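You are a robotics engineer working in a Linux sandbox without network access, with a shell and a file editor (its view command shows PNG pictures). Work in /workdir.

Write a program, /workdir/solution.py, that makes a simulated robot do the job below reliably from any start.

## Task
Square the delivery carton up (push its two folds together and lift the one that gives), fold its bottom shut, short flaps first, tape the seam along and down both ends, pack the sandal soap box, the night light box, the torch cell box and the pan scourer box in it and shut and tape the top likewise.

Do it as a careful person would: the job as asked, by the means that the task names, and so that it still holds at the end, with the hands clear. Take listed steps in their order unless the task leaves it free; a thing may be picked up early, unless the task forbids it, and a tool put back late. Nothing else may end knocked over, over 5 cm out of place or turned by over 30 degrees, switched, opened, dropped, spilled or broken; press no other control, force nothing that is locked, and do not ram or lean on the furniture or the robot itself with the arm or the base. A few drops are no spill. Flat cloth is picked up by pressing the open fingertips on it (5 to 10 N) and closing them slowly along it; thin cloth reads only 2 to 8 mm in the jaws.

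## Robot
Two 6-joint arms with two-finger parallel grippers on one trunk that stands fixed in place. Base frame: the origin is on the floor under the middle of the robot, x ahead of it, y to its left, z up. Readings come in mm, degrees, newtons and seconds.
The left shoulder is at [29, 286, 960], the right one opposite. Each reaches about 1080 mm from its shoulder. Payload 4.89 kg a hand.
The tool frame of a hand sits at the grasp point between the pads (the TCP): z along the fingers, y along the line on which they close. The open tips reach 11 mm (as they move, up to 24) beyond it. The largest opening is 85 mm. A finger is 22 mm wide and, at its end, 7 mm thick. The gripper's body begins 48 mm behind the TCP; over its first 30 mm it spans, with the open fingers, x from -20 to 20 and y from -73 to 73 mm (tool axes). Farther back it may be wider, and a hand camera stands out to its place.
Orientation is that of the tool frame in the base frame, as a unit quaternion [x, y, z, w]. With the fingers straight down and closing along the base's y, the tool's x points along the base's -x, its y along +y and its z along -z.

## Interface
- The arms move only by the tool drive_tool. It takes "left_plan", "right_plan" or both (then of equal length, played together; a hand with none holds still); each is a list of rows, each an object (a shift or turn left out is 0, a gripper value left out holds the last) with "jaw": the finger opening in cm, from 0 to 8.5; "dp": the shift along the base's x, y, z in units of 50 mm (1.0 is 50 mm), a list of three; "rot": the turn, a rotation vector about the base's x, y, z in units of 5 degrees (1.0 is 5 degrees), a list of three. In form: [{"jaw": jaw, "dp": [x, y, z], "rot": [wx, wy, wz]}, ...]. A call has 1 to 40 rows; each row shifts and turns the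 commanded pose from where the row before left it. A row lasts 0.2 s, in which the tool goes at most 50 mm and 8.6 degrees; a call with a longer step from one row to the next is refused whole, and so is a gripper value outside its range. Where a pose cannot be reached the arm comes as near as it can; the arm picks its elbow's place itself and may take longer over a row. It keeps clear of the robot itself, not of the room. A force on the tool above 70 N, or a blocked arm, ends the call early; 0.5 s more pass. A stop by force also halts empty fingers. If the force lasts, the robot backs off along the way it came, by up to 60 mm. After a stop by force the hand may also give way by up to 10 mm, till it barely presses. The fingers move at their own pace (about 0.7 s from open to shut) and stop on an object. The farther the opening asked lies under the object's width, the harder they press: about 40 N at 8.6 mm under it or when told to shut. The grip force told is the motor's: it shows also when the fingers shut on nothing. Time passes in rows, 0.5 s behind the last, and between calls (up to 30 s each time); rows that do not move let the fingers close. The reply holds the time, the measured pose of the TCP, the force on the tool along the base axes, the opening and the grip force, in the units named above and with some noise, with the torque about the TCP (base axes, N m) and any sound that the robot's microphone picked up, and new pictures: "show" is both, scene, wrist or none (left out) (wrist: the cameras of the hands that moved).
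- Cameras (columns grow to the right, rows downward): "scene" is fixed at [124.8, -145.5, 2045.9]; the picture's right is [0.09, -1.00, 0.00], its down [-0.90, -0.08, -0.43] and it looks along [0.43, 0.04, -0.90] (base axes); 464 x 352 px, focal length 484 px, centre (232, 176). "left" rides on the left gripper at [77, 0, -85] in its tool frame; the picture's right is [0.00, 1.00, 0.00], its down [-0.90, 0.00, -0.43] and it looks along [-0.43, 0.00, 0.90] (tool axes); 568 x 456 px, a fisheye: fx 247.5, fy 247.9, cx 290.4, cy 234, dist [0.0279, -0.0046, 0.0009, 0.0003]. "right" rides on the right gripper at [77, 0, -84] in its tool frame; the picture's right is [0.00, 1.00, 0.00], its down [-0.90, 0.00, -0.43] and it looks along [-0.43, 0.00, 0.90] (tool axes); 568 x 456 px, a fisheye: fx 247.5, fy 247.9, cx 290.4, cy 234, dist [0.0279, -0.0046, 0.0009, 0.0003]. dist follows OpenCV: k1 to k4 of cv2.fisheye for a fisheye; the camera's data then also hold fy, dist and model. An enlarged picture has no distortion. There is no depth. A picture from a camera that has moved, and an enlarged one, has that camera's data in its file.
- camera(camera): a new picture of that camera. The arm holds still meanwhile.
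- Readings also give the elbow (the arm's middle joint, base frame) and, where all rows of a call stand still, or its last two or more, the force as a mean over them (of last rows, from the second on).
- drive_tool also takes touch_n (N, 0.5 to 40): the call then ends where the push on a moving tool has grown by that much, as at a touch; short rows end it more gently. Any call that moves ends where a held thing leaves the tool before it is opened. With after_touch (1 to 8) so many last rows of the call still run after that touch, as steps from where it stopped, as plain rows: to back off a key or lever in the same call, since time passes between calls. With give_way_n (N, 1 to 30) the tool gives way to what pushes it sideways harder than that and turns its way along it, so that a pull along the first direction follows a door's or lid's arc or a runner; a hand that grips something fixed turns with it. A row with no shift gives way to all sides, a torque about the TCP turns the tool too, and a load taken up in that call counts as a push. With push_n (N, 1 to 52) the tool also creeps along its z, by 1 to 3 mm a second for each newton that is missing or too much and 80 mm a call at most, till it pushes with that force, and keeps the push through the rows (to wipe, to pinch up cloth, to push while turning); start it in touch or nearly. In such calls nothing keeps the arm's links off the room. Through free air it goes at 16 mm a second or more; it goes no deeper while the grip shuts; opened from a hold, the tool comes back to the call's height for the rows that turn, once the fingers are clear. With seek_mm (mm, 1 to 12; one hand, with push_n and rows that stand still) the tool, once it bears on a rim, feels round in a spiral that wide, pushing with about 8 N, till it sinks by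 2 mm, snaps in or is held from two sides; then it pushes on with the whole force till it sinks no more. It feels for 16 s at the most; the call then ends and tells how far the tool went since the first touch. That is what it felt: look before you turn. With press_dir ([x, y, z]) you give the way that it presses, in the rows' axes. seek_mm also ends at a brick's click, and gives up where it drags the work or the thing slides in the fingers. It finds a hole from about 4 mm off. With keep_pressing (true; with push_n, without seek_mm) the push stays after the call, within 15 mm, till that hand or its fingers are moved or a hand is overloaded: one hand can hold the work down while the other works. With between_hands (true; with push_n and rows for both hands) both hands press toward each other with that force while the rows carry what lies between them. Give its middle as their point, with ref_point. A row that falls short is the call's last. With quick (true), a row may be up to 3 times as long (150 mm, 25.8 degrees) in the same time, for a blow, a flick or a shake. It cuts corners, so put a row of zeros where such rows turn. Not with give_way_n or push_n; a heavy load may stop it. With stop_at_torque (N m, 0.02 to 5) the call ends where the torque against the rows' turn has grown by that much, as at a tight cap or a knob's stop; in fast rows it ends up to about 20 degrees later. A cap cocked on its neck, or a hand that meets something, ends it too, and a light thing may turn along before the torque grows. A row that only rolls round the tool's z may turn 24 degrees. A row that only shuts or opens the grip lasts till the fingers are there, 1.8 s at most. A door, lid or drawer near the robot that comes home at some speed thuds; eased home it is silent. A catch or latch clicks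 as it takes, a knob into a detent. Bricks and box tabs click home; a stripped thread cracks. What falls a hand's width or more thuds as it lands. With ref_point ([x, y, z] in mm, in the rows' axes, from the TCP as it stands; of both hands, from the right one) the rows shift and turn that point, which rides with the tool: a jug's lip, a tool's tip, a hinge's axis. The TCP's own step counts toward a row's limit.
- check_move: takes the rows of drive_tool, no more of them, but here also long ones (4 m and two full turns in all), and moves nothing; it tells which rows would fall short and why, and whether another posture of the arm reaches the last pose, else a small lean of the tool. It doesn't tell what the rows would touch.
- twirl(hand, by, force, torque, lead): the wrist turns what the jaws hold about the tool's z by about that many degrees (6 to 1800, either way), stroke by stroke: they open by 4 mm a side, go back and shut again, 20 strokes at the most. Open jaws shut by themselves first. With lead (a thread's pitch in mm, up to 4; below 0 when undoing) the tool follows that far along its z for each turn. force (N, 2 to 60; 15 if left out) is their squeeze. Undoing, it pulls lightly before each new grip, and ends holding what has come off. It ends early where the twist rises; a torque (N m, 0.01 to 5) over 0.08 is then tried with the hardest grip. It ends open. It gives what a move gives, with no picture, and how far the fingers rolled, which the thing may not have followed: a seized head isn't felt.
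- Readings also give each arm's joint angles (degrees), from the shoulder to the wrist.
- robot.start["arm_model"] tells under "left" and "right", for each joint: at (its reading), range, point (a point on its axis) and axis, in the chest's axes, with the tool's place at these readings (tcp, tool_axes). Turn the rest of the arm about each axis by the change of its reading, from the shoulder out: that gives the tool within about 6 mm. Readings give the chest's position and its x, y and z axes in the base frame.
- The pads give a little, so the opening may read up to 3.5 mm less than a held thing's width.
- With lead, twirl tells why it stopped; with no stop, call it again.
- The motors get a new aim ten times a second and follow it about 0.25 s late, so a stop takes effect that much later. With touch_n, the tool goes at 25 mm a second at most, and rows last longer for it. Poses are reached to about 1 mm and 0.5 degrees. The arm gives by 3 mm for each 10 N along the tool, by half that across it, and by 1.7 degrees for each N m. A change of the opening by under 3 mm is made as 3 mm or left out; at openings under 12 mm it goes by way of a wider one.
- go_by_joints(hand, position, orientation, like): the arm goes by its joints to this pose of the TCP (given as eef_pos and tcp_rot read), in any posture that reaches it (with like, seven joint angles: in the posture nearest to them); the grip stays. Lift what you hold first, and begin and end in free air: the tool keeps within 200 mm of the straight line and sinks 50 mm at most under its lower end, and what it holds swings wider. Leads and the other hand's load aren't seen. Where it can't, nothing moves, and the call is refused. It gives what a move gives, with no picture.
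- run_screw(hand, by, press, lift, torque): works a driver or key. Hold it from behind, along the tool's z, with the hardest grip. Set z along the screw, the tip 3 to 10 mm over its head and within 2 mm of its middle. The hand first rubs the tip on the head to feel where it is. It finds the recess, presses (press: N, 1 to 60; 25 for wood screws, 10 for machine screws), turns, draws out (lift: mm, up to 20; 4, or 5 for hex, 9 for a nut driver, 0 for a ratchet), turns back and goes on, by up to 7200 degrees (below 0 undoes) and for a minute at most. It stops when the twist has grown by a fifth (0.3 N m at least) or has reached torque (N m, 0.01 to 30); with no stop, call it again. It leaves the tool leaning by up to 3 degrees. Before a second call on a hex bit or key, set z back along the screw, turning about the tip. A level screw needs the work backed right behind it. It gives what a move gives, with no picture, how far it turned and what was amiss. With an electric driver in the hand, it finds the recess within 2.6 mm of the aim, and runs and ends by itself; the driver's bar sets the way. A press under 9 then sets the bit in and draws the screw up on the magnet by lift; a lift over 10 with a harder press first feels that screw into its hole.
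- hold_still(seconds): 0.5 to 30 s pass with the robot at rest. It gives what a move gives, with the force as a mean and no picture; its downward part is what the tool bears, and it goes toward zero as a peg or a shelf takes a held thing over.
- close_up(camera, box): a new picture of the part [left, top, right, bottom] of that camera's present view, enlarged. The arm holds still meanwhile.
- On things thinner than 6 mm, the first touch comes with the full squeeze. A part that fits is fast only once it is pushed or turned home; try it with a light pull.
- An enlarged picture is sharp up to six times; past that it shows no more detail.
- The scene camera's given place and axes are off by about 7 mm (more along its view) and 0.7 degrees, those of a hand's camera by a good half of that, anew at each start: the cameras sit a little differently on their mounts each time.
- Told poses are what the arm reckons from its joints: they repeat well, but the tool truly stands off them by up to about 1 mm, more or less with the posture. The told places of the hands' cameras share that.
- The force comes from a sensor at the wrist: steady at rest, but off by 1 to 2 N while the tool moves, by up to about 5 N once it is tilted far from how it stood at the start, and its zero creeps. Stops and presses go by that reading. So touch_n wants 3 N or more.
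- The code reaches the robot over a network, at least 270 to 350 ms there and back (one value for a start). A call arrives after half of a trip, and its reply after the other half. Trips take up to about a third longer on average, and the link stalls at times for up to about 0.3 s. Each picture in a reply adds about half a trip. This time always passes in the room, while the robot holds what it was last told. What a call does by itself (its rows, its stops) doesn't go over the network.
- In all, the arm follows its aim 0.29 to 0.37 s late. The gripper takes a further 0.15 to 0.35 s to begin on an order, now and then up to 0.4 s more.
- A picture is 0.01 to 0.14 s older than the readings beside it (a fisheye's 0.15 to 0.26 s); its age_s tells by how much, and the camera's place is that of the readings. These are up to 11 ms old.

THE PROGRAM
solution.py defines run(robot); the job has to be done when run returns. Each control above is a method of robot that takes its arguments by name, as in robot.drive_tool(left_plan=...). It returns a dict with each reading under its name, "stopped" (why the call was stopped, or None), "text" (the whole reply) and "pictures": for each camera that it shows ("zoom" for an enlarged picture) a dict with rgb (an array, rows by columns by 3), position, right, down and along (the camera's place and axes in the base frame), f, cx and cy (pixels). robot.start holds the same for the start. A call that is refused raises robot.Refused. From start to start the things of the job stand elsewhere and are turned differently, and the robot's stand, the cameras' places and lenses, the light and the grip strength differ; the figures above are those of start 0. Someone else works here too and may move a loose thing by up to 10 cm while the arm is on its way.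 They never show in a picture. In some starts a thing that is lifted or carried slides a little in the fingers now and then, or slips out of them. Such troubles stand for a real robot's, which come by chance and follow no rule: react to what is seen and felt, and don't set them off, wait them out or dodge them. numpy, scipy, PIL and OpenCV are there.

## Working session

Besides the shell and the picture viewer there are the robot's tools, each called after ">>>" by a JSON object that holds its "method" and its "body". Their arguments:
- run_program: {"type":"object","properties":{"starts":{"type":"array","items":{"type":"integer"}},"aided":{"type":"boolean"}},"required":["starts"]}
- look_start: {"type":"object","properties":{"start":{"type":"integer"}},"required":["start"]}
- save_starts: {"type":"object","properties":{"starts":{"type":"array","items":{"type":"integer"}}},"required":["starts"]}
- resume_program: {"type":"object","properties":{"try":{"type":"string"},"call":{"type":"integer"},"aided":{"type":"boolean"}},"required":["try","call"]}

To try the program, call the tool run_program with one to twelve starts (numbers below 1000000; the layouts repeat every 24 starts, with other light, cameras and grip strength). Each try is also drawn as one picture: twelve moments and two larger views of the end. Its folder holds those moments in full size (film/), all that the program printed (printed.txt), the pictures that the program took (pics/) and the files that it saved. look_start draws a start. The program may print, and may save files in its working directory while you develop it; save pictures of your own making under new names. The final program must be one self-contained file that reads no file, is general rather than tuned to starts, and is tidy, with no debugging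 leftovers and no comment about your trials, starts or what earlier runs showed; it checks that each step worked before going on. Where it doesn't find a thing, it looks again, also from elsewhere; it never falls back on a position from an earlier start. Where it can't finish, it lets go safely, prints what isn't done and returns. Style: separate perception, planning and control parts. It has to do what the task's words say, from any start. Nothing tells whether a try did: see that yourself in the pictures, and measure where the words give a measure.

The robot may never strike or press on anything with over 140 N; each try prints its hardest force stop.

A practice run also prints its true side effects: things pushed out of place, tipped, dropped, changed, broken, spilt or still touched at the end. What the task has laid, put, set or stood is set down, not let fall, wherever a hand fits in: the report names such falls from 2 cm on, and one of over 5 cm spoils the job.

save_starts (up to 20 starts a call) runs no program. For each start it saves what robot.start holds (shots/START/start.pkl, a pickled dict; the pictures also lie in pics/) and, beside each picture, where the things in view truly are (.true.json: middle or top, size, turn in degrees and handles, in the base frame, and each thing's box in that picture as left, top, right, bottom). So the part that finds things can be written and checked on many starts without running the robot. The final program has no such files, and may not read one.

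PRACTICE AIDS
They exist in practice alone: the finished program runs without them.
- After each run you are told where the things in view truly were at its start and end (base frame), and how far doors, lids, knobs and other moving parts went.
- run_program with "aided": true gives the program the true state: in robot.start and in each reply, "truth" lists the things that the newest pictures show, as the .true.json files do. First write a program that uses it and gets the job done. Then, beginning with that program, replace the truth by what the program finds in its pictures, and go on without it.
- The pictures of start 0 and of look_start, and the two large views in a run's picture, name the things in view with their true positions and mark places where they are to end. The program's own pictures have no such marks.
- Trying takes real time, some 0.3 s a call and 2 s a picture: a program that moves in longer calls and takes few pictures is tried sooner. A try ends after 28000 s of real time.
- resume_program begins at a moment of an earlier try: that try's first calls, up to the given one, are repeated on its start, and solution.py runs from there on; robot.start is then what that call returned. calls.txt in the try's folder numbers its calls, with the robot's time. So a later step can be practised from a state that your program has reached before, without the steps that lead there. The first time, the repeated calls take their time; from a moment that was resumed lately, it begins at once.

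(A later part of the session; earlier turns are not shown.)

```bash
cd /workdir && cat src/50_manoeuvres.py
```

```text
# ======================================================================================
# Planning: the manoeuvres, each in the frame of the thing that it handles
# ======================================================================================
# `phases` maps a name to each hand's poses; the first phase hovers clear of the thing.
# `swept` holds points that the thing passes; `slack` lets the two hands' balls overlap;
# `cost` is how much more room than the others' an option must leave to be chosen.
Manoeuvre = namedtuple("Manoeuvre", "phases jaws loads swept slack cost", defaults=({}, None, 0, 0))
SIDES = {"left": -1, "right": 1}  # the end of the carton, along its x, at which each hand works


def fingertip(point, z, x, jaw, edge=0.0):
    """Tool poses that put the fingertips' middle, moved by `edge` along the tool's x, at points."""
    return pose_of(point, x, z).reshape(-1, 4, 4) @ shift([-edge, 0, -tip_length(jaw)])


def leaning(lean, toward):
    """The tool's z when it points down and, by `lean`, toward a level direction."""
    return toward * sind(lean) - Z * cosd(lean)


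def column(values):
    return np.array(values, float).reshape(-1, 1)


def both(make, *args):
    return {hand: make(side, *args) for hand, side in SIDES.items()}


def moved(poses, *shifts):
    """The last of the poses, shifted by each of the vectors."""
    return shift(np.array(shifts, float)) @ poses[-1]


FEELING_SPOTS = np.array([(x, y, 0) for x in (-170, 0, 150, 320) for y in (-185, -80, 0, 80, 185) if abs(x - 75) > 100 or abs(y) > 125])


def feeling_options(spots):
    """A fingertip comes down on the table at one of these spots beside the flat carton."""
    return [Manoeuvre({"hover": {hand: fingertip(spot + 110 * Z, -Z, x, 60)}, "ready": {hand: fingertip(spot + 25 * Z, -Z, x, 60)}},
                      {hand: 60}) for spot in spots for hand, side in SIDES.items() for x in (side * X, -Y)]


def dragging_steps(target):
    """Each hand's options to press on the flat carton and slide it to `target`."""
    middle = shift(FLAT_MIDDLE * X)
    frames = np.array([blend(middle, target @ middle, t) for t in np.linspace(0, 1, 9)])
    swept = apply(frames, grid(np.linspace(-185, 185, 9), np.linspace(-126, 126, 5), [8])).reshape(-1, 3)

    def option(hand, y, lean, wrist_side, camera):
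        def at(*heights):
            point = SIDES[hand] * 125 * X + y * Y + Z * (column(heights) + 11 * sind(lean))
            return fingertip(point, leaning(lean, -wrist_side), camera * wrist_side, 60)
        phases = {"hover": frames[0] @ at(120), "press": frames[0] @ at(22, 9), "drag": frames @ at(9), "leave": frames[-1] @ at(120)}
        return Manoeuvre({name: {hand: poses} for name, poses in phases.items()}, {hand: 60}, swept=swept)

    return [[option(hand, *stance) for stance in itertools.product((0, -60, 60), (0, 20), (side * X, -Y), (1, -1))]
            for hand, side in SIDES.items()]


def squaring(shove, angle):
    """The left fingers stop one fold; the right ones push the other, lift it and carry it far past upright.

    Only the fingertips' edges touch, at the hinges: pushed on their outer corners, the folds do not give.
    The carton, open by `angle` so far, may be shoved along meanwhile to give the left hand room to lean.
    """
    first = FLAT if angle < STILL_FLAT else min(angle - 8, 80)

    def slide(angles):
        return np.interp(angles, [max(first, 20), max(first + 15, 60)], [0, shove])

    def left(angles):
        angles = column(angles)
        lean = np.interp(angles, [10, 40, 70, 95], [9, 16, 16, 28])
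        corner = X * (slide(angles) - 110 - 3.6 * sind(angles)) + Z * (0.3 + 22 * sind(lean))
        return fingertip(corner, leaning(lean, X), -X, 60, -11)

    def right(angles, squeeze):
        angles = column(angles)
        fold = X * (slide(angles) + 110) + 4 * Z + (150 - column(squeeze)) * (X * cosd(angles) + Z * sind(angles))
        return fingertip(fold, leaning(np.clip((angles - 90) / 2, 0, 30), X), X, 60, -11)

    stop, push = left(first), right(first, 0)
    apart, above = (6, 130) if first == FLAT else (30, 200)
    phases = {"hover": dict(left=moved(stop, [-apart, 0, above]), right=moved(push, [2 * apart, 0, above - push[0, 2, 3] + 20])),
              "ready": dict(left=moved(stop, [-apart, 0, 25], [-apart, 0, 0]), right=moved(push, [apart + 2, 0, 25], [apart + 2, 0, 0]))}
    if first == FLAT:
        angles = [FLAT, FLAT, 7, 10, 10, 20]
        phases["squeeze"] = dict(left=left(angles), right=right(angles, [0, 4, 5, 8, 19, 10]))
    else:
        phases["squeeze"] = dict(left=stop, right=right(first, 4))
    up = np.linspace(max(first, 20), 95, 16)
    phases["lift"] = dict(left=left(up), right=right(up, np.interp(up, [20, 30, 45, 60], [10, 8, 6, 5])))
    phases["let go"] = dict(left=moved(left(95), [-15, 0, 10], [-60, 0, 170]))
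    phases["bend"] = dict(right=right(np.linspace(99, 135.5, 10), 4))
    phases["leave"] = dict(right=np.vstack([right([128, 120, 112, 104, 95, 85], [3, 2, 1, 1, 1, 0]), moved(right(85, 0), [15, 0, 30], [30, 0, 70])]))
    flat, leant = grid(np.linspace(-110, 262 + shove / 2, 9), (-126, 0, 126), [8]), grid([-1], (-126, 0, 126), [1])
    swept = np.vstack([flat] + [X * (shove - 114) + leant * [t, 1, t] for t in (20, 50, 80, 108)])
    return Manoeuvre(phases, dict(left=60, right=60), swept=swept, cost=shove / 10)


def squaring_options(angle):
    return [squaring(shove, angle) for shove in (0, 40, 80)]


# The hands clamp the carton by its end walls. A stance is the camera's side (1 is outward),
# the tool's angle to the seam and its roll off the vertical; each hand chooses its own.
CLAMP_ROLLS = {1: (-45, -20, -65), -1: (45, 70, 25), 0: (0, -25, -50, 25)}  # for so many quarter turns


def stances(turns):
    return [(camera, angle, roll) for camera, angle in ((1, 40), (-1, 40), (-1, 58)) for roll in CLAMP_ROLLS[turns]]


def clamp(hand, stance, gap, height=0.0):
    """Fingertips against an end wall, `gap` from the carton's middle."""
    camera, angle, roll = stance
    outward, back = SIDES[hand] * X, Z * cosd(roll) + Y * sind(roll)
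    point = outward * column(gap) + Z * column(height)
    return fingertip(point, -outward * cosd(angle) - back * sind(angle), camera * back, 70, 11 * camera)


def clamping(hand, stance, height):
    """Phases that close in on a carton whose walls' middle is at `height`, or leave it when played backward."""
    return {"hover": {hand: clamp(hand, stance, 165, height + 110)}, "near": {hand: clamp(hand, stance, [135, 116], height)},
            "squeeze": {hand: clamp(hand, stance, 107.5, height)}}


def landing_steps(height, turns):
    """What a place must leave room for if the carton is to be set down there after so many quarter turns."""
    return [[Manoeuvre(clamping(hand, np.add(stance, [0, 0, 90 * turns]), height), {hand: 70}) for stance in stances(turns)]
            for hand in HANDS]


def carrying_steps(height, target, target_height, turns):
    """Each hand's options to lift the carton, give it quarter turns about its x and set it down at `target`."""
    lift = shift(Z * (175 if turns else height + 25))
    frames = np.array([blend(lift, target @ lift, t) @ turn(-90 * turns * t * X) for t in np.linspace(0, 1, 13)])
    low, size = min(height, 126), np.array([114, 126, 78] if height == LYING else [114, 78, 126])
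    swept = apply(frames, np.maximum(grid(*[(-1, -0.5, 0, 0.5, 1)] * 3) * size, [-999, -999, -low])).reshape(-1, 3)

    def option(hand, stance):
        phases = clamping(hand, stance, height)
        phases["carry"] = {hand: frames @ clamp(hand, stance, 107.5)}
        down = clamping(hand, np.add(stance, [0, 0, 90 * turns]), target_height - 1)
        for name, like in (("lower", "squeeze"), ("release", "near"), ("leave", "hover")):
            phases[name] = {hand: target @ down[like][hand][::-1]}
        return Manoeuvre(phases, {hand: 70}, swept=swept)

    return [[option(hand, stance) for stance in stances(turns)] for hand in HANDS]


def joined(a, b):
    """Two hands' manoeuvres as one."""
    return a._replace(phases={name: {**a.phases[name], **b.phases[name]} for name in a.phases}, jaws={**a.jaws, **b.jaws})


def on_flap(hinge, inward, angles, radius):
    """Points on a flap that is folded inward by `angles`, and the normals of its outer face."""
    return (hinge + radius * (Z * cosd(angles) + inward * sind(angles)), Z * sind(angles) - inward * cosd(angles))


def short_folding_options(rim, bend=153):
    """The short flaps are bent far in, so that they stay level when they spring back."""
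    def push(side, angles):
        point, normal = on_flap(side * HALF_LENGTH * X + (rim - SHORT_DROP) * Z, -side * X, column(angles), 52)
        z = leaning(10, -side * X)
        across = abs(dot(normal, np.cross(Y, z)))[:, None]
        return fingertip(point + (CARD / 2 + 11 * across) * normal, z, side * X, 0)

    return [Manoeuvre({"hover": both(lambda s: moved(push(s, 0), [35 * s, 0, 90])),
                       "ready": both(lambda s: moved(push(s, 0), [16 * s, 0, 40], [12 * s, 0, 0])),
                       "fold": both(push, np.arange(0, 111, 5)),
                       "bend": both(push, np.linspace(113, bend, 11)),
                       "leave": both(lambda s: np.vstack([push(s, np.linspace(145, 60, 9)), moved(push(s, 60), [25 * s, 0, 110])]))},
                      dict(left=0, right=0))]


def long_folding_options(rim):
    """Both long flaps are pushed shut at once, so that the carton does not slide."""
    def push(side, flap, angles):
        angles = column(angles)
        radius = np.interp(angles, [0, 60], [58, 52])
        past_middle = np.interp(angles, [55, 85], [10, 0])  # the leaning fingers meet the flap above their tips
        point, normal = on_flap(flap * side * HALF_WIDTH * Y + rim * Z, -flap * side * Y, angles, radius)
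        cos, sin = cosd(angles), np.maximum(sind(angles), 0)
        stand_off = CARD / 2 + (7 + 6 * cos) * cos + 11 * sind(28) * sin
        return fingertip(point + stand_off * normal - side * past_middle * X, leaning(28, -side * X), side * X, 0)

    return [Manoeuvre({"hover": both(lambda s: moved(push(s, flap, -35), [45 * s, 0, 100])),
                       "ready": both(lambda s: moved(push(s, flap, -35), [15 * s, 8 * s * flap, 35], [0, 8 * s * flap, 0])),
                       "begin": both(push, flap, np.arange(-35, 36, 5)),
                       "fold": both(push, flap, np.linspace(40, 95, 12)),
                       "leave": both(lambda s: np.vstack([push(s, flap, np.linspace(88, 30, 7)),
                                                          moved(push(s, flap, 30), [45 * s, 15 * s * flap, 80])]))},
                      dict(left=0, right=0), slack=45) for flap in (1, -1)]


def splaying_options(rim):
    """The long flaps are bent outward from within, to let the packing hand's camera pass."""
    def push(side, flap, angles):
        angles = column(angles)
        point, normal = on_flap(flap * side * HALF_WIDTH * Y + rim * Z, -flap * side * Y, angles, 58)
        stand_off = 9 * cosd(angles) - 5 * sind(angles)
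        return fingertip(point - stand_off * normal - 10 * side * X, leaning(28, -side * X), side * X, 0)

    return [Manoeuvre({"hover": both(lambda s: moved(push(s, flap, 0), [45 * s, -15 * s * flap, 95])),
                       "ready": both(lambda s: moved(push(s, flap, 0), [15 * s, -15 * s * flap, 35], [0, -12 * s * flap, 0])),
                       "bend": both(push, flap, np.arange(0, -46, -5)),
                       "leave": both(lambda s: np.vstack([push(s, flap, [-30, -15, 0]), moved(push(s, flap, 0), [45 * s, 0, 95])]))},
                      dict(left=0, right=0), slack=45) for flap in (1, -1)]


# ---- the tape gun ----
START_LEAN, END_LEAN = 4.0, 52.0
TAIL = 45.0  # how far the tape runs down an end wall: not quite to its middle, where the other seam's tape ends
BLADE_LEAN, CUT_TIPS = 42.0, (0, 4, 8, 12, 16)  # the blade meets the far wall at this lean; the gun is tipped on by these angles
Leg = namedtuple("Leg", "points normals leans forces")


def gun_grip(tilt, along=44):
    """The tool's pose in the gun's frame when it holds the handle, `tilt` off the handle's line."""
    return pose_of([along, 0, GUN_HEIGHT + 3], X * sind(tilt) + Z * cosd(tilt), X * cosd(tilt) - Z * sind(tilt))


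TAPING_GRIP = gun_grip(45)
FETCHING_GRIPS = [gun_grip(tilt) for tilt in (45, 52, 65, 80, 100)]


def load_of(balls, grip):
    """Balls of a thing's frame in the frame of the tool that holds it at `grip`."""
    return np.column_stack([apply(np.linalg.inv(grip), balls[:, :3]), balls[:, 3]])


def gun_handling_options(grips):
    return [Manoeuvre({"hover": dict(right=moved([grip], [-25, 0, 85])), "reach": dict(right=moved([grip], 40 * Z, 0 * Z)),
                       "lift": dict(right=moved([grip], 110 * Z))}, dict(right=50)) for grip in grips]


def gun_spinning_options(grip, new_grips):
    """In the base frame: the left hand takes the hanging gun by its handle's end, spins it and gives it back."""
    end, back = pose_of([-36, 0, GUN_HEIGHT - 4], -Z, X)[None], shift(-75 * Z)
    spun = end @ turn(180 * Z)
    options = []
    for point, lean, azimuth, way, new_grip in itertools.product(grid((420, 540), (0, 130), (1080, 1160)), (0, 20), (-120, -150), (1, -1), new_grips):
        frame = pose_of(point, leaning(lean, -Y), heading(azimuth) + Z * sind(lean))
        phases = {"hover": dict(left=end @ back, right=grip[None]), "reach": dict(left=end),
                  "stand back": dict(right=np.array([grip, new_grip]) @ back),
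                  "spin": dict(left=end @ np.array([turn(angle * way * Z) for angle in (45, 90, 135, 180)])),
                  "take": dict(right=new_grip[None]), "leave": dict(left=spun @ back)}
        options.append(Manoeuvre({name: {hand: frame @ poses for hand, poses in phase.items()} for name, phase in phases.items()},
                                 dict(left=50, right=50), swept=apply(frame, grid((80, 160, 250), (-90, 0, 90), (-60, 30, 120)))))
    return options


def gun_sliding_options(bulk, target):
    """The gun is slid over the table to `target`. Where room is short it is taken steeply, or by its handle's end."""
    frames = np.array([blend(np.eye(4), target, t) for t in np.linspace(0, 1, 9)])
    swept, options = apply(frames, np.vstack(bulk)).reshape(-1, 3), []
    for (along, cost), tilt in itertools.product(((44, 0), (-30, 25)), (45, 80)):
        grip = gun_grip(tilt, along)
        taking, = gun_handling_options([grip])
        phases = {"hover": taking.phases["hover"], "reach": taking.phases["reach"], "slide": dict(right=frames @ grip),
                  "leave": dict(right=target @ taking.phases["hover"]["right"])}
        options.append(taking._replace(phases=phases, swept=swept, cost=cost))
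    return options


def roller_track(rim):
    """The roller's way up one end wall, along the seam and down the other, in legs.

    The long flaps end short of the walls, so each edge is a pair of steps. The roller climbs them only
    when it trails, and would lodge between them on its way down if it were pressed on there.
    """
    end, flap_end, top = HALF_LENGTH + CARD / 2, HALF_LENGTH - 5.3, rim + CARD / 2
    stations = {  # x, depth under the top, the normal's angle, the gun's lean and the force
        "press": [(end, TAIL, 0, START_LEAN, 7.5)],
        "up": [(end, 12, 0, 12, 7.5)],
        "onto": [(end, 5, 0, 14, 7.5), (end, 5, 45, 14, 8), (flap_end, 0, 35, 14, 8), (flap_end, 0, 90, 14, 5.5), (90, 0, 90, 14, 9)],
        "near third": [(35, 0, 90, 5, 11)],
        "middle third": [(-35, 0, 90, 25, 11)],
        "far third": [(-90, 0, 90, END_LEAN, 10)],
        "over": [(-flap_end, 0, 90, END_LEAN, 9), (-flap_end, 0, 110, END_LEAN, 6), (-end, 3, 135, END_LEAN, -4),
                 (-end, 7, 180, END_LEAN, -3), (-end, 9, 180, END_LEAN, 8.5), (-end, 14, 180, END_LEAN, 8.5)],
        "half down": [(-end, 30, 180, END_LEAN, 8.5)],
        "down": [(-end, TAIL, 180, END_LEAN, 8.5)]}
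    for tip in CUT_TIPS:
        stations["cut", tip] = [(-end - 0.35 * tip, TAIL - 0.2 * tip, 180, BLADE_LEAN - tip, 8.5)]
    track, last = {}, stations["press"][0]
    for name, goals in stations.items():
        rows = [last]
        for goal in goals:
            rows.append(np.linspace(last, goal, 2 + int(np.max(abs(np.subtract(goal, last)) / [20, 20, 15, 4, 20])))[1:])
            last = goal
        x, depth, angle, lean, force = np.vstack(rows).T[..., None]
        track[name] = Leg(X * x + Z * (top - depth), X * cosd(angle) + Z * sind(angle), lean, force)
    return track


def gun_poses(leg, grip, stand_off=0.0):
    """Tool poses that hold the roller `stand_off` away from a leg of its track."""
    centres = leg.points + leg.normals * (ROLLER_RADIUS + stand_off)
    return pose_of(centres, leaning(leg.leans, X), -Y) @ shift(-GUN_ROLLER) @ grip


def tape_start_options(rim, grip):
    """The left fingers hold both long flaps down ahead of the gun, which tapes up its end wall and a third of the seam."""
    track, options = roller_track(rim), []
    start = gun_poses(track["press"], grip, 30)[:1]
    for ahead, lean, camera in itertools.product((75, 95), (20, 35), (1, -1)):
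        def straddle(heights):
            point = -ahead * X + Z * (rim + CARD / 2 + 11 * sind(lean) + column(heights))
            return fingertip(point, leaning(lean, X), camera * X, 85)
        options.append(Manoeuvre({"hover": dict(left=straddle(110), right=moved(start, [10, 0, 70])),
                                  "hold": dict(left=straddle([45, 0])), "ready": dict(right=start),
                                  "roll": dict(right=np.vstack([gun_poses(track[leg], grip) for leg in ("press", "onto", "near third")])),
                                  "let go": dict(left=moved(straddle(0), [0, 0, 25], [-50, 0, 110]))},
                                 dict(left=85, right=22), dict(right=load_of(GUN_BALLS, grip))))
    return options


def tape_middle_options(rim, grip):
    """The gun runs on alone."""
    middle, far = (dict(right=gun_poses(roller_track(rim)[leg], grip)) for leg in ("middle third", "far third"))
    return [Manoeuvre({"middle third": middle, "far third": far}, dict(right=22), dict(right=load_of(GUN_BALLS, grip)))]


def tape_end_options(rim, grip):
    """The left fingers press on the taped top, behind the gun, while it runs down the far wall and cuts."""
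    track, options = roller_track(rim), []
    edge = gun_poses(track["far third"], grip)[-1:]
    cut = gun_poses(track["cut", CUT_TIPS[-1]], grip)
    for spot, lean, azimuth in itertools.product(((70, 50, 0), (25, 50, 0)), (20, 40), (60, 95, 130, 165)):
        def press(heights):
            point = spot + Z * (rim + CARD / 2 + 11 * sind(lean) + column(heights))
            return fingertip(point, leaning(lean, -heading(azimuth)), heading(azimuth), 20)
        options.append(Manoeuvre({"hover": dict(left=press(70), right=edge), "hold": dict(left=press([15, 0])),
                                  "roll": dict(right=np.vstack([gun_poses(track["down"], grip), cut])),
                                  "away": dict(right=moved(cut, [-30, 0, 5], [-50, 0, 100])),
                                  "let go": dict(left=press([25, 80]))},
                                 dict(left=20, right=22), dict(right=load_of(GUN_BALLS, grip))))
    return options


# ---- the boxes ----
CARTON_FLOOR = 7.2
# Where each box is let go in the carton: along its x, and how high. The short flaps must swing far
# down past them, so the flattest box is pushed on to the end wall and the last one lies on top.
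SLOTS = {TORCH_CELLS.name: (39, CARTON_FLOOR), NIGHT_LIGHT.name: (29, CARTON_FLOOR), SOAP.name: (-35, CARTON_FLOOR),
         SCOURER.name: (2, CARTON_FLOOR + NIGHT_LIGHT.size[2])}
PUSHED_TO = 84.0


def box_grip(goods, camera=1):
    """The tool's pose in a box's frame (at its bottom), with the camera toward the end `camera`."""
    return fingertip(Z * max(goods.size[2] - 20, 11), leaning(10, camera * X), camera * X, goods.size[1])[0]


def picking_options(goods, hand):
    """A box at the edge of the arm's reach is taken with the hand canted; it aligns itself in the fingers."""
    top = shift(Z * goods.size[2])

    def at(camera, cant, *heights):
        canted = shift(TRAY_FLOOR * Z) @ top @ turn(cant * X) @ np.linalg.inv(top)
        return {hand: canted @ shift(Z * column(heights)) @ box_grip(goods, camera)}
    return [Manoeuvre({"hover": at(*way, 75), "reach": at(*way, 25, 0), "lift": at(*way, 20, 100)},
                      {hand: goods.size[1] + 18}, cost=abs(way[1]) / 2)
            for way in itertools.product((1, -1), (0, 8, -8, 16, -16))]


def placing_options(goods, hands):
    x, floor = SLOTS[goods.name]

    def at(hand, camera, *heights):
        return {hand: shift(x * X + Z * column(heights)) @ turn(90 * camera * Z) @ box_grip(goods)}
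    above = RIM_ON_BOTTOM + FLAP + 25
    return [Manoeuvre({"hover": at(*way, above), "enter": at(*way, floor + 50), "lower": at(*way, floor),
                       "leave": at(*way, floor + 30, above)}, {way[0]: goods.size[1] + 6}, cost=10 * (way[0] == "right"))
            for way in itertools.product(hands, (1, -1))]


def pushing_options(goods):
    """Both fingers, side by side, push a box squarely along the carton's floor to the end wall."""
    start, end = (x - goods.size[1] / 2 - 11 for x in (SLOTS[goods.name][0] - 6, PUSHED_TO))

    def at(hand, lean, xs, heights):
        return {hand: fingertip(X * column(xs) + Z * column(heights), leaning(lean, -X), -X, 40)}
    above, low = RIM_ON_BOTTOM + FLAP + 45, CARTON_FLOOR + 10
    return [Manoeuvre({"hover": at(hand, lean, start, above), "enter": at(hand, lean, start, low), "push": at(hand, 0, end, low),
                       "leave": at(hand, 0, [end - 12, end - 20], [low + 10, above])}, {hand: 40}) for lean in (4, 0) for hand in HANDS]


def folding_steps(rim):
    return [short_folding_options(rim), long_folding_options(rim)]


def taping_steps(rim):
    return [options(rim, TAPING_GRIP) for options in (tape_middle_options, tape_end_options, tape_start_options)]


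def lookout_options(hand, target, distance, azimuths):
    """Poses, in the base frame, from which a hand's camera looks at `target`; the best come first."""
    options = []
    for azimuth, elevation, roll in itertools.product(azimuths, (55, 68), (0, 90, -90, 180)):
        z = -heading(azimuth) * cosd(elevation) - Z * sind(elevation)
        pose = pose_of(target - distance * z, Z, z) @ turn(roll * Z) @ shift([-77, 0, 85])
        options.append(Manoeuvre({"hover": {hand: pose[None]}}, {hand: 85}))
    return options
```

```bash
cd /workdir && cat src/45_scene.py; cat tmp/v.py; cat tmp/t43.py
```

```text
# ======================================================================================
# Perception: the things on the table
# ======================================================================================
GOOD_SHARE, FAIR_SHARE, POOR_SHARE = 0.75, 0.6, 0.4  # of a thing's outline that is met in the pictures
UNMOVED = 8.0  # a thing that seems to have moved less has not moved


class Thing:
    """What is believed of a thing: its place, its form (such as flap angles) and its looks."""

    def __init__(self, name, parts=(), size=50, bulk=None, period=180):
        self.name, self.size, self.bulk, self.period = name, size, bulk, period
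        self.place, self.views = None, []
        self.become(parts)

    def become(self, parts, form=(), play=(), others=()):
        """`parts` pairs materials with shapes (solids, or functions of the form).

        `play` is the form's spread; `others` are forms that the thing may have taken instead.
        """
        self.parts, self.form, self.play, self.others = parts, np.array(form, float), np.array(play, float), list(others)
        self.views = []

    def looks(self, form=None):
        form = self.form if form is None else form
        return [(material, shape(*form) if callable(shape) else shape) for material, shape in self.parts]

    def solids(self):
        return self.bulk or self.looks()[0][1]


class Box(Thing):
    """`goods` has its size as it lies."""

    def __init__(self, goods):
        super().__init__(goods.name, [(goods, goods_shape(goods))])
        self.goods, self.material = goods, goods
        length, width, height = goods.size
        self.balls = np.array([(x * (length - width) / 2, 0, height / 2, 0.62 * width) for x in (-1, 0, 1)])

    def roll_over(self):
        length, width, height = self.goods.size
        self.goods = self.goods._replace(size=(length, height, width))
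        self.become([(self.material, goods_shape(self.goods))])


class Gun(Thing):
    def __init__(self):
        super().__init__("tape gun", GUN_LOOKS, 200, GUN_BULK, 360)
        self.balls, self.upside_down = GUN_BALLS, False

    def roll_over(self):
        self.upside_down = not self.upside_down
        self.bulk, self.balls = [solid * [1, -1, 1] for solid in self.bulk], self.balls * [1, -1, 1, 1]
        self.become(UPTURNED_GUN_LOOKS if self.upside_down else GUN_LOOKS)


class Scene:
    """The table and the things on it."""

    def __init__(self):
        self.height = None
        self.carton = Thing("carton", [("card", tube_shape(FLAT))], 200)
        self.gun = Gun()
        self.tray = Thing("tray", [("tray", TRAY)], 200)
        self.leaflet = Thing("leaflet", bulk=LEAFLET)
        self.table = Thing("table", bulk=WALL_AND_SHELF)
        self.boxes = [Box(goods) for goods in GOODS]

    def things(self):
        things = (self.carton, self.gun, self.tray, self.leaflet, self.table, *self.boxes)
        return [thing for thing in things if thing.place is not None]

    def pose(self, thing):
        return planar(thing.place, self.height)

    def way_to(self, thing, place):
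        """A place as a pose in a thing's frame."""
        return np.linalg.inv(self.pose(thing)) @ planar(place, self.height)

    def room_on_table(self, points):
        pose = self.pose(self.table)
        return (TABLE_HALF - abs((points - pose[:3, 3]) @ pose[:3, :2])).min(-1)

    def _fit(self, thing, views, place, form, calibrate=False):
        parts = [(material, placed(shape, self.height)) for material, shape in thing.parts]
        return fit(views, parts, np.r_[place, form], np.r_[25, 25, 12, thing.play], calibrate=calibrate)

    def _search(self, thing, views, form, centre, reach, yaws, calibrate=False):
        """The best fit that begins from a search; each quarter of the yaws gets its own."""
        step = 12 if thing.parts[0][0] in ("card", "tray") else 8
        marks, results = silhouette(thing.looks(form), step), []
        for sector in np.array_split(yaws, max(1, len(yaws) // 7)):
            place, score = search(views, marks, self.height, centre, reach, sector, step)
            results.append((score, search(views, marks, self.height, place[:2], step, place[2] + np.arange(-9, 10, 3), step / 3)))
        results.sort(key=lambda entry: -entry[1][1])
        fits = [self._fit(thing, views, place, form, calibrate) for _, (place, _) in results[:1 if calibrate else 3]]
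        return max(fits, key=lambda result: result.share)

    def _locate(self, thing, views):
        """The best fit near where a thing was, and how far its rim would have moved."""
        result = self._fit(thing, views, thing.place, thing.form)
        for form in [thing.form] + thing.others:
            if result.share < GOOD_SHARE:
                elsewhere = self._search(thing, views, form, thing.place[:2], 132, thing.place[2] + np.arange(-48, 49, 12))
                result = elsewhere if elsewhere.share > result.share + 0.08 else result
        change = result.values[:3] - thing.place
        return result, np.linalg.norm(change[:2]) + thing.size / 130 * abs(change[2])

    def _adopt(self, thing, result, views):
        if result.share >= POOR_SHARE:
            thing.place, thing.form, thing.views = result.values[:3], result.values[3:], views
        return result.share >= POOR_SHARE

    def discover(self, thing, views, calibrate=False):
        """Look for a thing anywhere on the table, or a box anywhere about the tray."""
        chart = plan_view(views, thing.parts[0][0], self.height + 15) * (self.room_on_table(MAP) > -20)
        if thing in self.boxes and self.tray.place is not None:
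            chart *= ramp(np.linalg.norm(MAP[..., :2] - self.tray.place[:2], axis=-1), 350, 140) * (self.room_on_table(MAP) > 15)
        yaws = np.arange(0, thing.period, 12) + (0 if thing.place is None else thing.place[2] - thing.period / 2)
        return self._adopt(thing, self._search(thing, views, thing.form, densest(chart, thing.size), 40 + thing.size / 2, yaws, calibrate), [])

    def rediscover(self, thing, views):
        """Look all round the spot over which a thing has fallen; it may have rolled over."""
        results = []
        for _ in range(2):
            results.append(self._search(thing, views, thing.form, thing.place[:2], 240, np.arange(0, thing.period, 12)))
            thing.roll_over()
        as_it_was, rolled = results
        if rolled.share < max(as_it_was.share + 0.1, FAIR_SHARE):
            return as_it_was.share > FAIR_SHARE and self._adopt(thing, as_it_was, views)
        thing.roll_over()
        return self._adopt(thing, rolled, views)

    def over_carton(self, thing):
        return (abs(self.way_to(self.carton, thing.place)[:2, 3]) < [HALF_LENGTH, HALF_WIDTH + 15]).all()

    def follow(self, thing, views):
        """Find a thing near where it was. Returns how far it has moved, or None if it is not seen."""
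        result, shifted = self._locate(thing, views)
        return shifted if self._adopt(thing, result, views) else None

    def confirm(self, thing, views):
        """How far close views show a thing off where it was seen last, or None if they leave that in doubt."""
        result, shifted = self._locate(thing, views)
        if shifted > UNMOVED:
            in_full_view = thing in self.boxes and result.share >= GOOD_SHARE
            return shifted if in_full_view and self._adopt(thing, result, views) else None
        if result.share < POOR_SHARE:
            return None
        views = thing.views[:4] + views
        return shifted if self._adopt(thing, self._fit(thing, views, thing.place, thing.form), views) else None

    def glance(self, things, views):
        """Take note of those things that the views plainly show elsewhere. Returns whether there are any."""
        gone = [thing for thing in things if self._fit(thing, views, thing.place, thing.form).share < POOR_SHARE]
        found = [(thing, *self._locate(thing, views)) for thing in gone]
        return any([self._adopt(thing, result, []) for thing, result, shifted in found
                    if shifted > 2 * UNMOVED and result.share > FAIR_SHARE and result.spread[:2].max() < 1.5])

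    def survey(self, views):
        """Find the table and all things, and learn the cameras' errors from the flat carton. Returns what is missing."""
        learn_table_hue(views)
        self.height = table_height_by_sight(views)
        self.table.place = table_place(views, self.height)
        if not self.discover(self.carton, views, calibrate=True):
            return [self.carton]
        self._find_slots(views)
        result = fit(views, [("card", lambda values: placed(tube_shape(FLAT), values[3])(values[:3]))],
                     np.r_[self.carton.place, self.height], [25, 25, 12, 15], calibrate=True)
        self.carton.place, self.height = result.values[:3], result.values[3]
        self.table.place = table_place(views, self.height)
        missing = [thing for thing in (self.tray, self.gun, *self.boxes) if not self.discover(thing, views)]
        place, score = search(views, leaflet_marks, self.height, self.table.place[:2], 400, np.arange(-170, -9, 10), 16)
        if score < 0.4:
            return missing + [self.leaflet]
        self.leaflet.place, _ = search(views, leaflet_marks, self.height, place[:2], 20, place[2] + np.arange(-8, 9, 2), 4)
        return missing

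    def correct_height(self, height, views):
        """Fit the survey anew to the table's height as it was felt."""
        self.height = height
        for thing in (self.carton, self.tray, self.gun, *self.boxes):
            self._adopt(thing, self._fit(thing, views, thing.place, thing.form, calibrate=thing is self.carton), [])

    def _find_slots(self, views):
        """The flat carton's outline is the same when turned round; the slots between its upper flaps are not."""
        def darkness(place):
            slot, beside = (apply(planar(place, self.height), grid(xs, (-105, -90, -75, 75, 90, 105), [10]))
                            for xs in ((37, 40, 43), (26, 54)))
            return sum(lookup(view.light, view.project(beside)).mean() - lookup(view.light, view.project(slot)).mean()
                       for view in views)

        place = self.carton.place
        best = max((place, place + 180 * Z + 2 * FLAT_MIDDLE * heading(place[2])), key=darkness)
        self.carton.place = np.array([*best[:2], wrap(best[2])])


def gun_in_hand(views, tool, grip):
    """The tool's pose in the frame of the gun that it holds, or None. `grip` is how it was seen last."""
    def regrip(values):
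        return grip @ shift(values[:3]) @ turn(values[3:])

    parts = [("red", lambda values: [apply(tool @ np.linalg.inv(regrip(values)), solid) for solid in GUN_RED])]
    for slide, pivot in itertools.product((0, 15, -15), (0, -12, 12)):
        result = fit(views, parts, np.array([slide, 0, 0, 0, pivot, 0]), [6, 1, 6, 0.7, 4, 0.7], reaches=(14, 12, 8, 5, 3, 3))
        if result.share > POOR_SHARE:
            return regrip(result.values)
    return None


def untaped(views, frame, rim):
    """The stretches of the seam and the end walls on which no view shows a band unlike the card beside it."""
    end, top = HALF_LENGTH + CARD / 2, rim + CARD / 2
    stretches = {"the seam": (grid(np.arange(-100, 101, 20), [0], [top]), Z),
                 "the left end": (grid([-end], [0], top - np.array([10, 22, 34])), -X),
                 "the right end": (grid([end], [0], top - np.array([10, 22, 34])), X)}
    bare = []
    for name, (points, normal) in stretches.items():
        contrasts = []
        for view in views:
            if unit(view.pose()[:3, 3] - apply(frame, points).mean(0)) @ frame[:3, :3] @ normal > 0.1:
                pixels = view.project(apply(frame, points[:, None] + Y * column([-10, 10, -42, 42])))
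                colours = np.stack([lookup(np.ascontiguousarray(layer), pixels)
                                    for layer in (*np.moveaxis(view.hue, -1, 0), 0.3 * np.log(view.light + 0.02))], -1)
                contrasts.append(np.linalg.norm(colours[:, :2] - colours[:, 2:], axis=-1))
        if contrasts and (np.max(contrasts, axis=0).min(-1) < 0.06).mean() > 0.15:
            bare.append(name)
    return bare


exec(open('/workdir/dev/rv.py').read())
V=rviews('042_start43'); job,m=mockjob('042_start43',5); sc=job.scene
sc.carton.place=np.array([734,-170,-38.]); job.assume_flaps(90,90); rest=sc.gun.place.copy()
sc.gun.place=np.array([919,-154,0.]); t=time.time()
_s=Scene._search
def s_(*a,**k): r=_s(*a,**k); print(r); return r
Scene._search=s_
print(sc.rediscover(sc.gun,[V[141],V[143]]),sc.gun.place,sc.gun.upside_down,time.time()-t)
job.reserved['rest']=rest
b=Space.best
def best(s,o,*a): r=b(s,o,*a); print(len(o),list(r[0].phases),r[1]); return r
Space.best=best
t=time.time(); job.fetch_gun(); print(m.worst,m.t,time.time()-t)
for run in ():
    job,m=mockjob(f'042_start{run}',5); sc=job.scene; job.reserved['rest']=sc.gun.place.copy(); sc.gun.roll_over(); sc.gun.place+=[30,0,60]; print(run)
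    try: job.fetch_gun(); print(m.worst)
    except Failed as e: print(e)
RESUME['call']=134
_r0=_restore
def _restore(job,S):
    _r0(job,S); sc=job.scene
    sc.carton.place=np.array([736.,-168,-39.]); job.assume_flaps(90,90); job.reserved['rest']=sc.gun.place.copy(); job.strip_laid=True
    job.arms.jaw.update(left=20,right=0); job.take('right',sc.gun,TAPING_GRIP); job.note_fall(); job.back_off()
```

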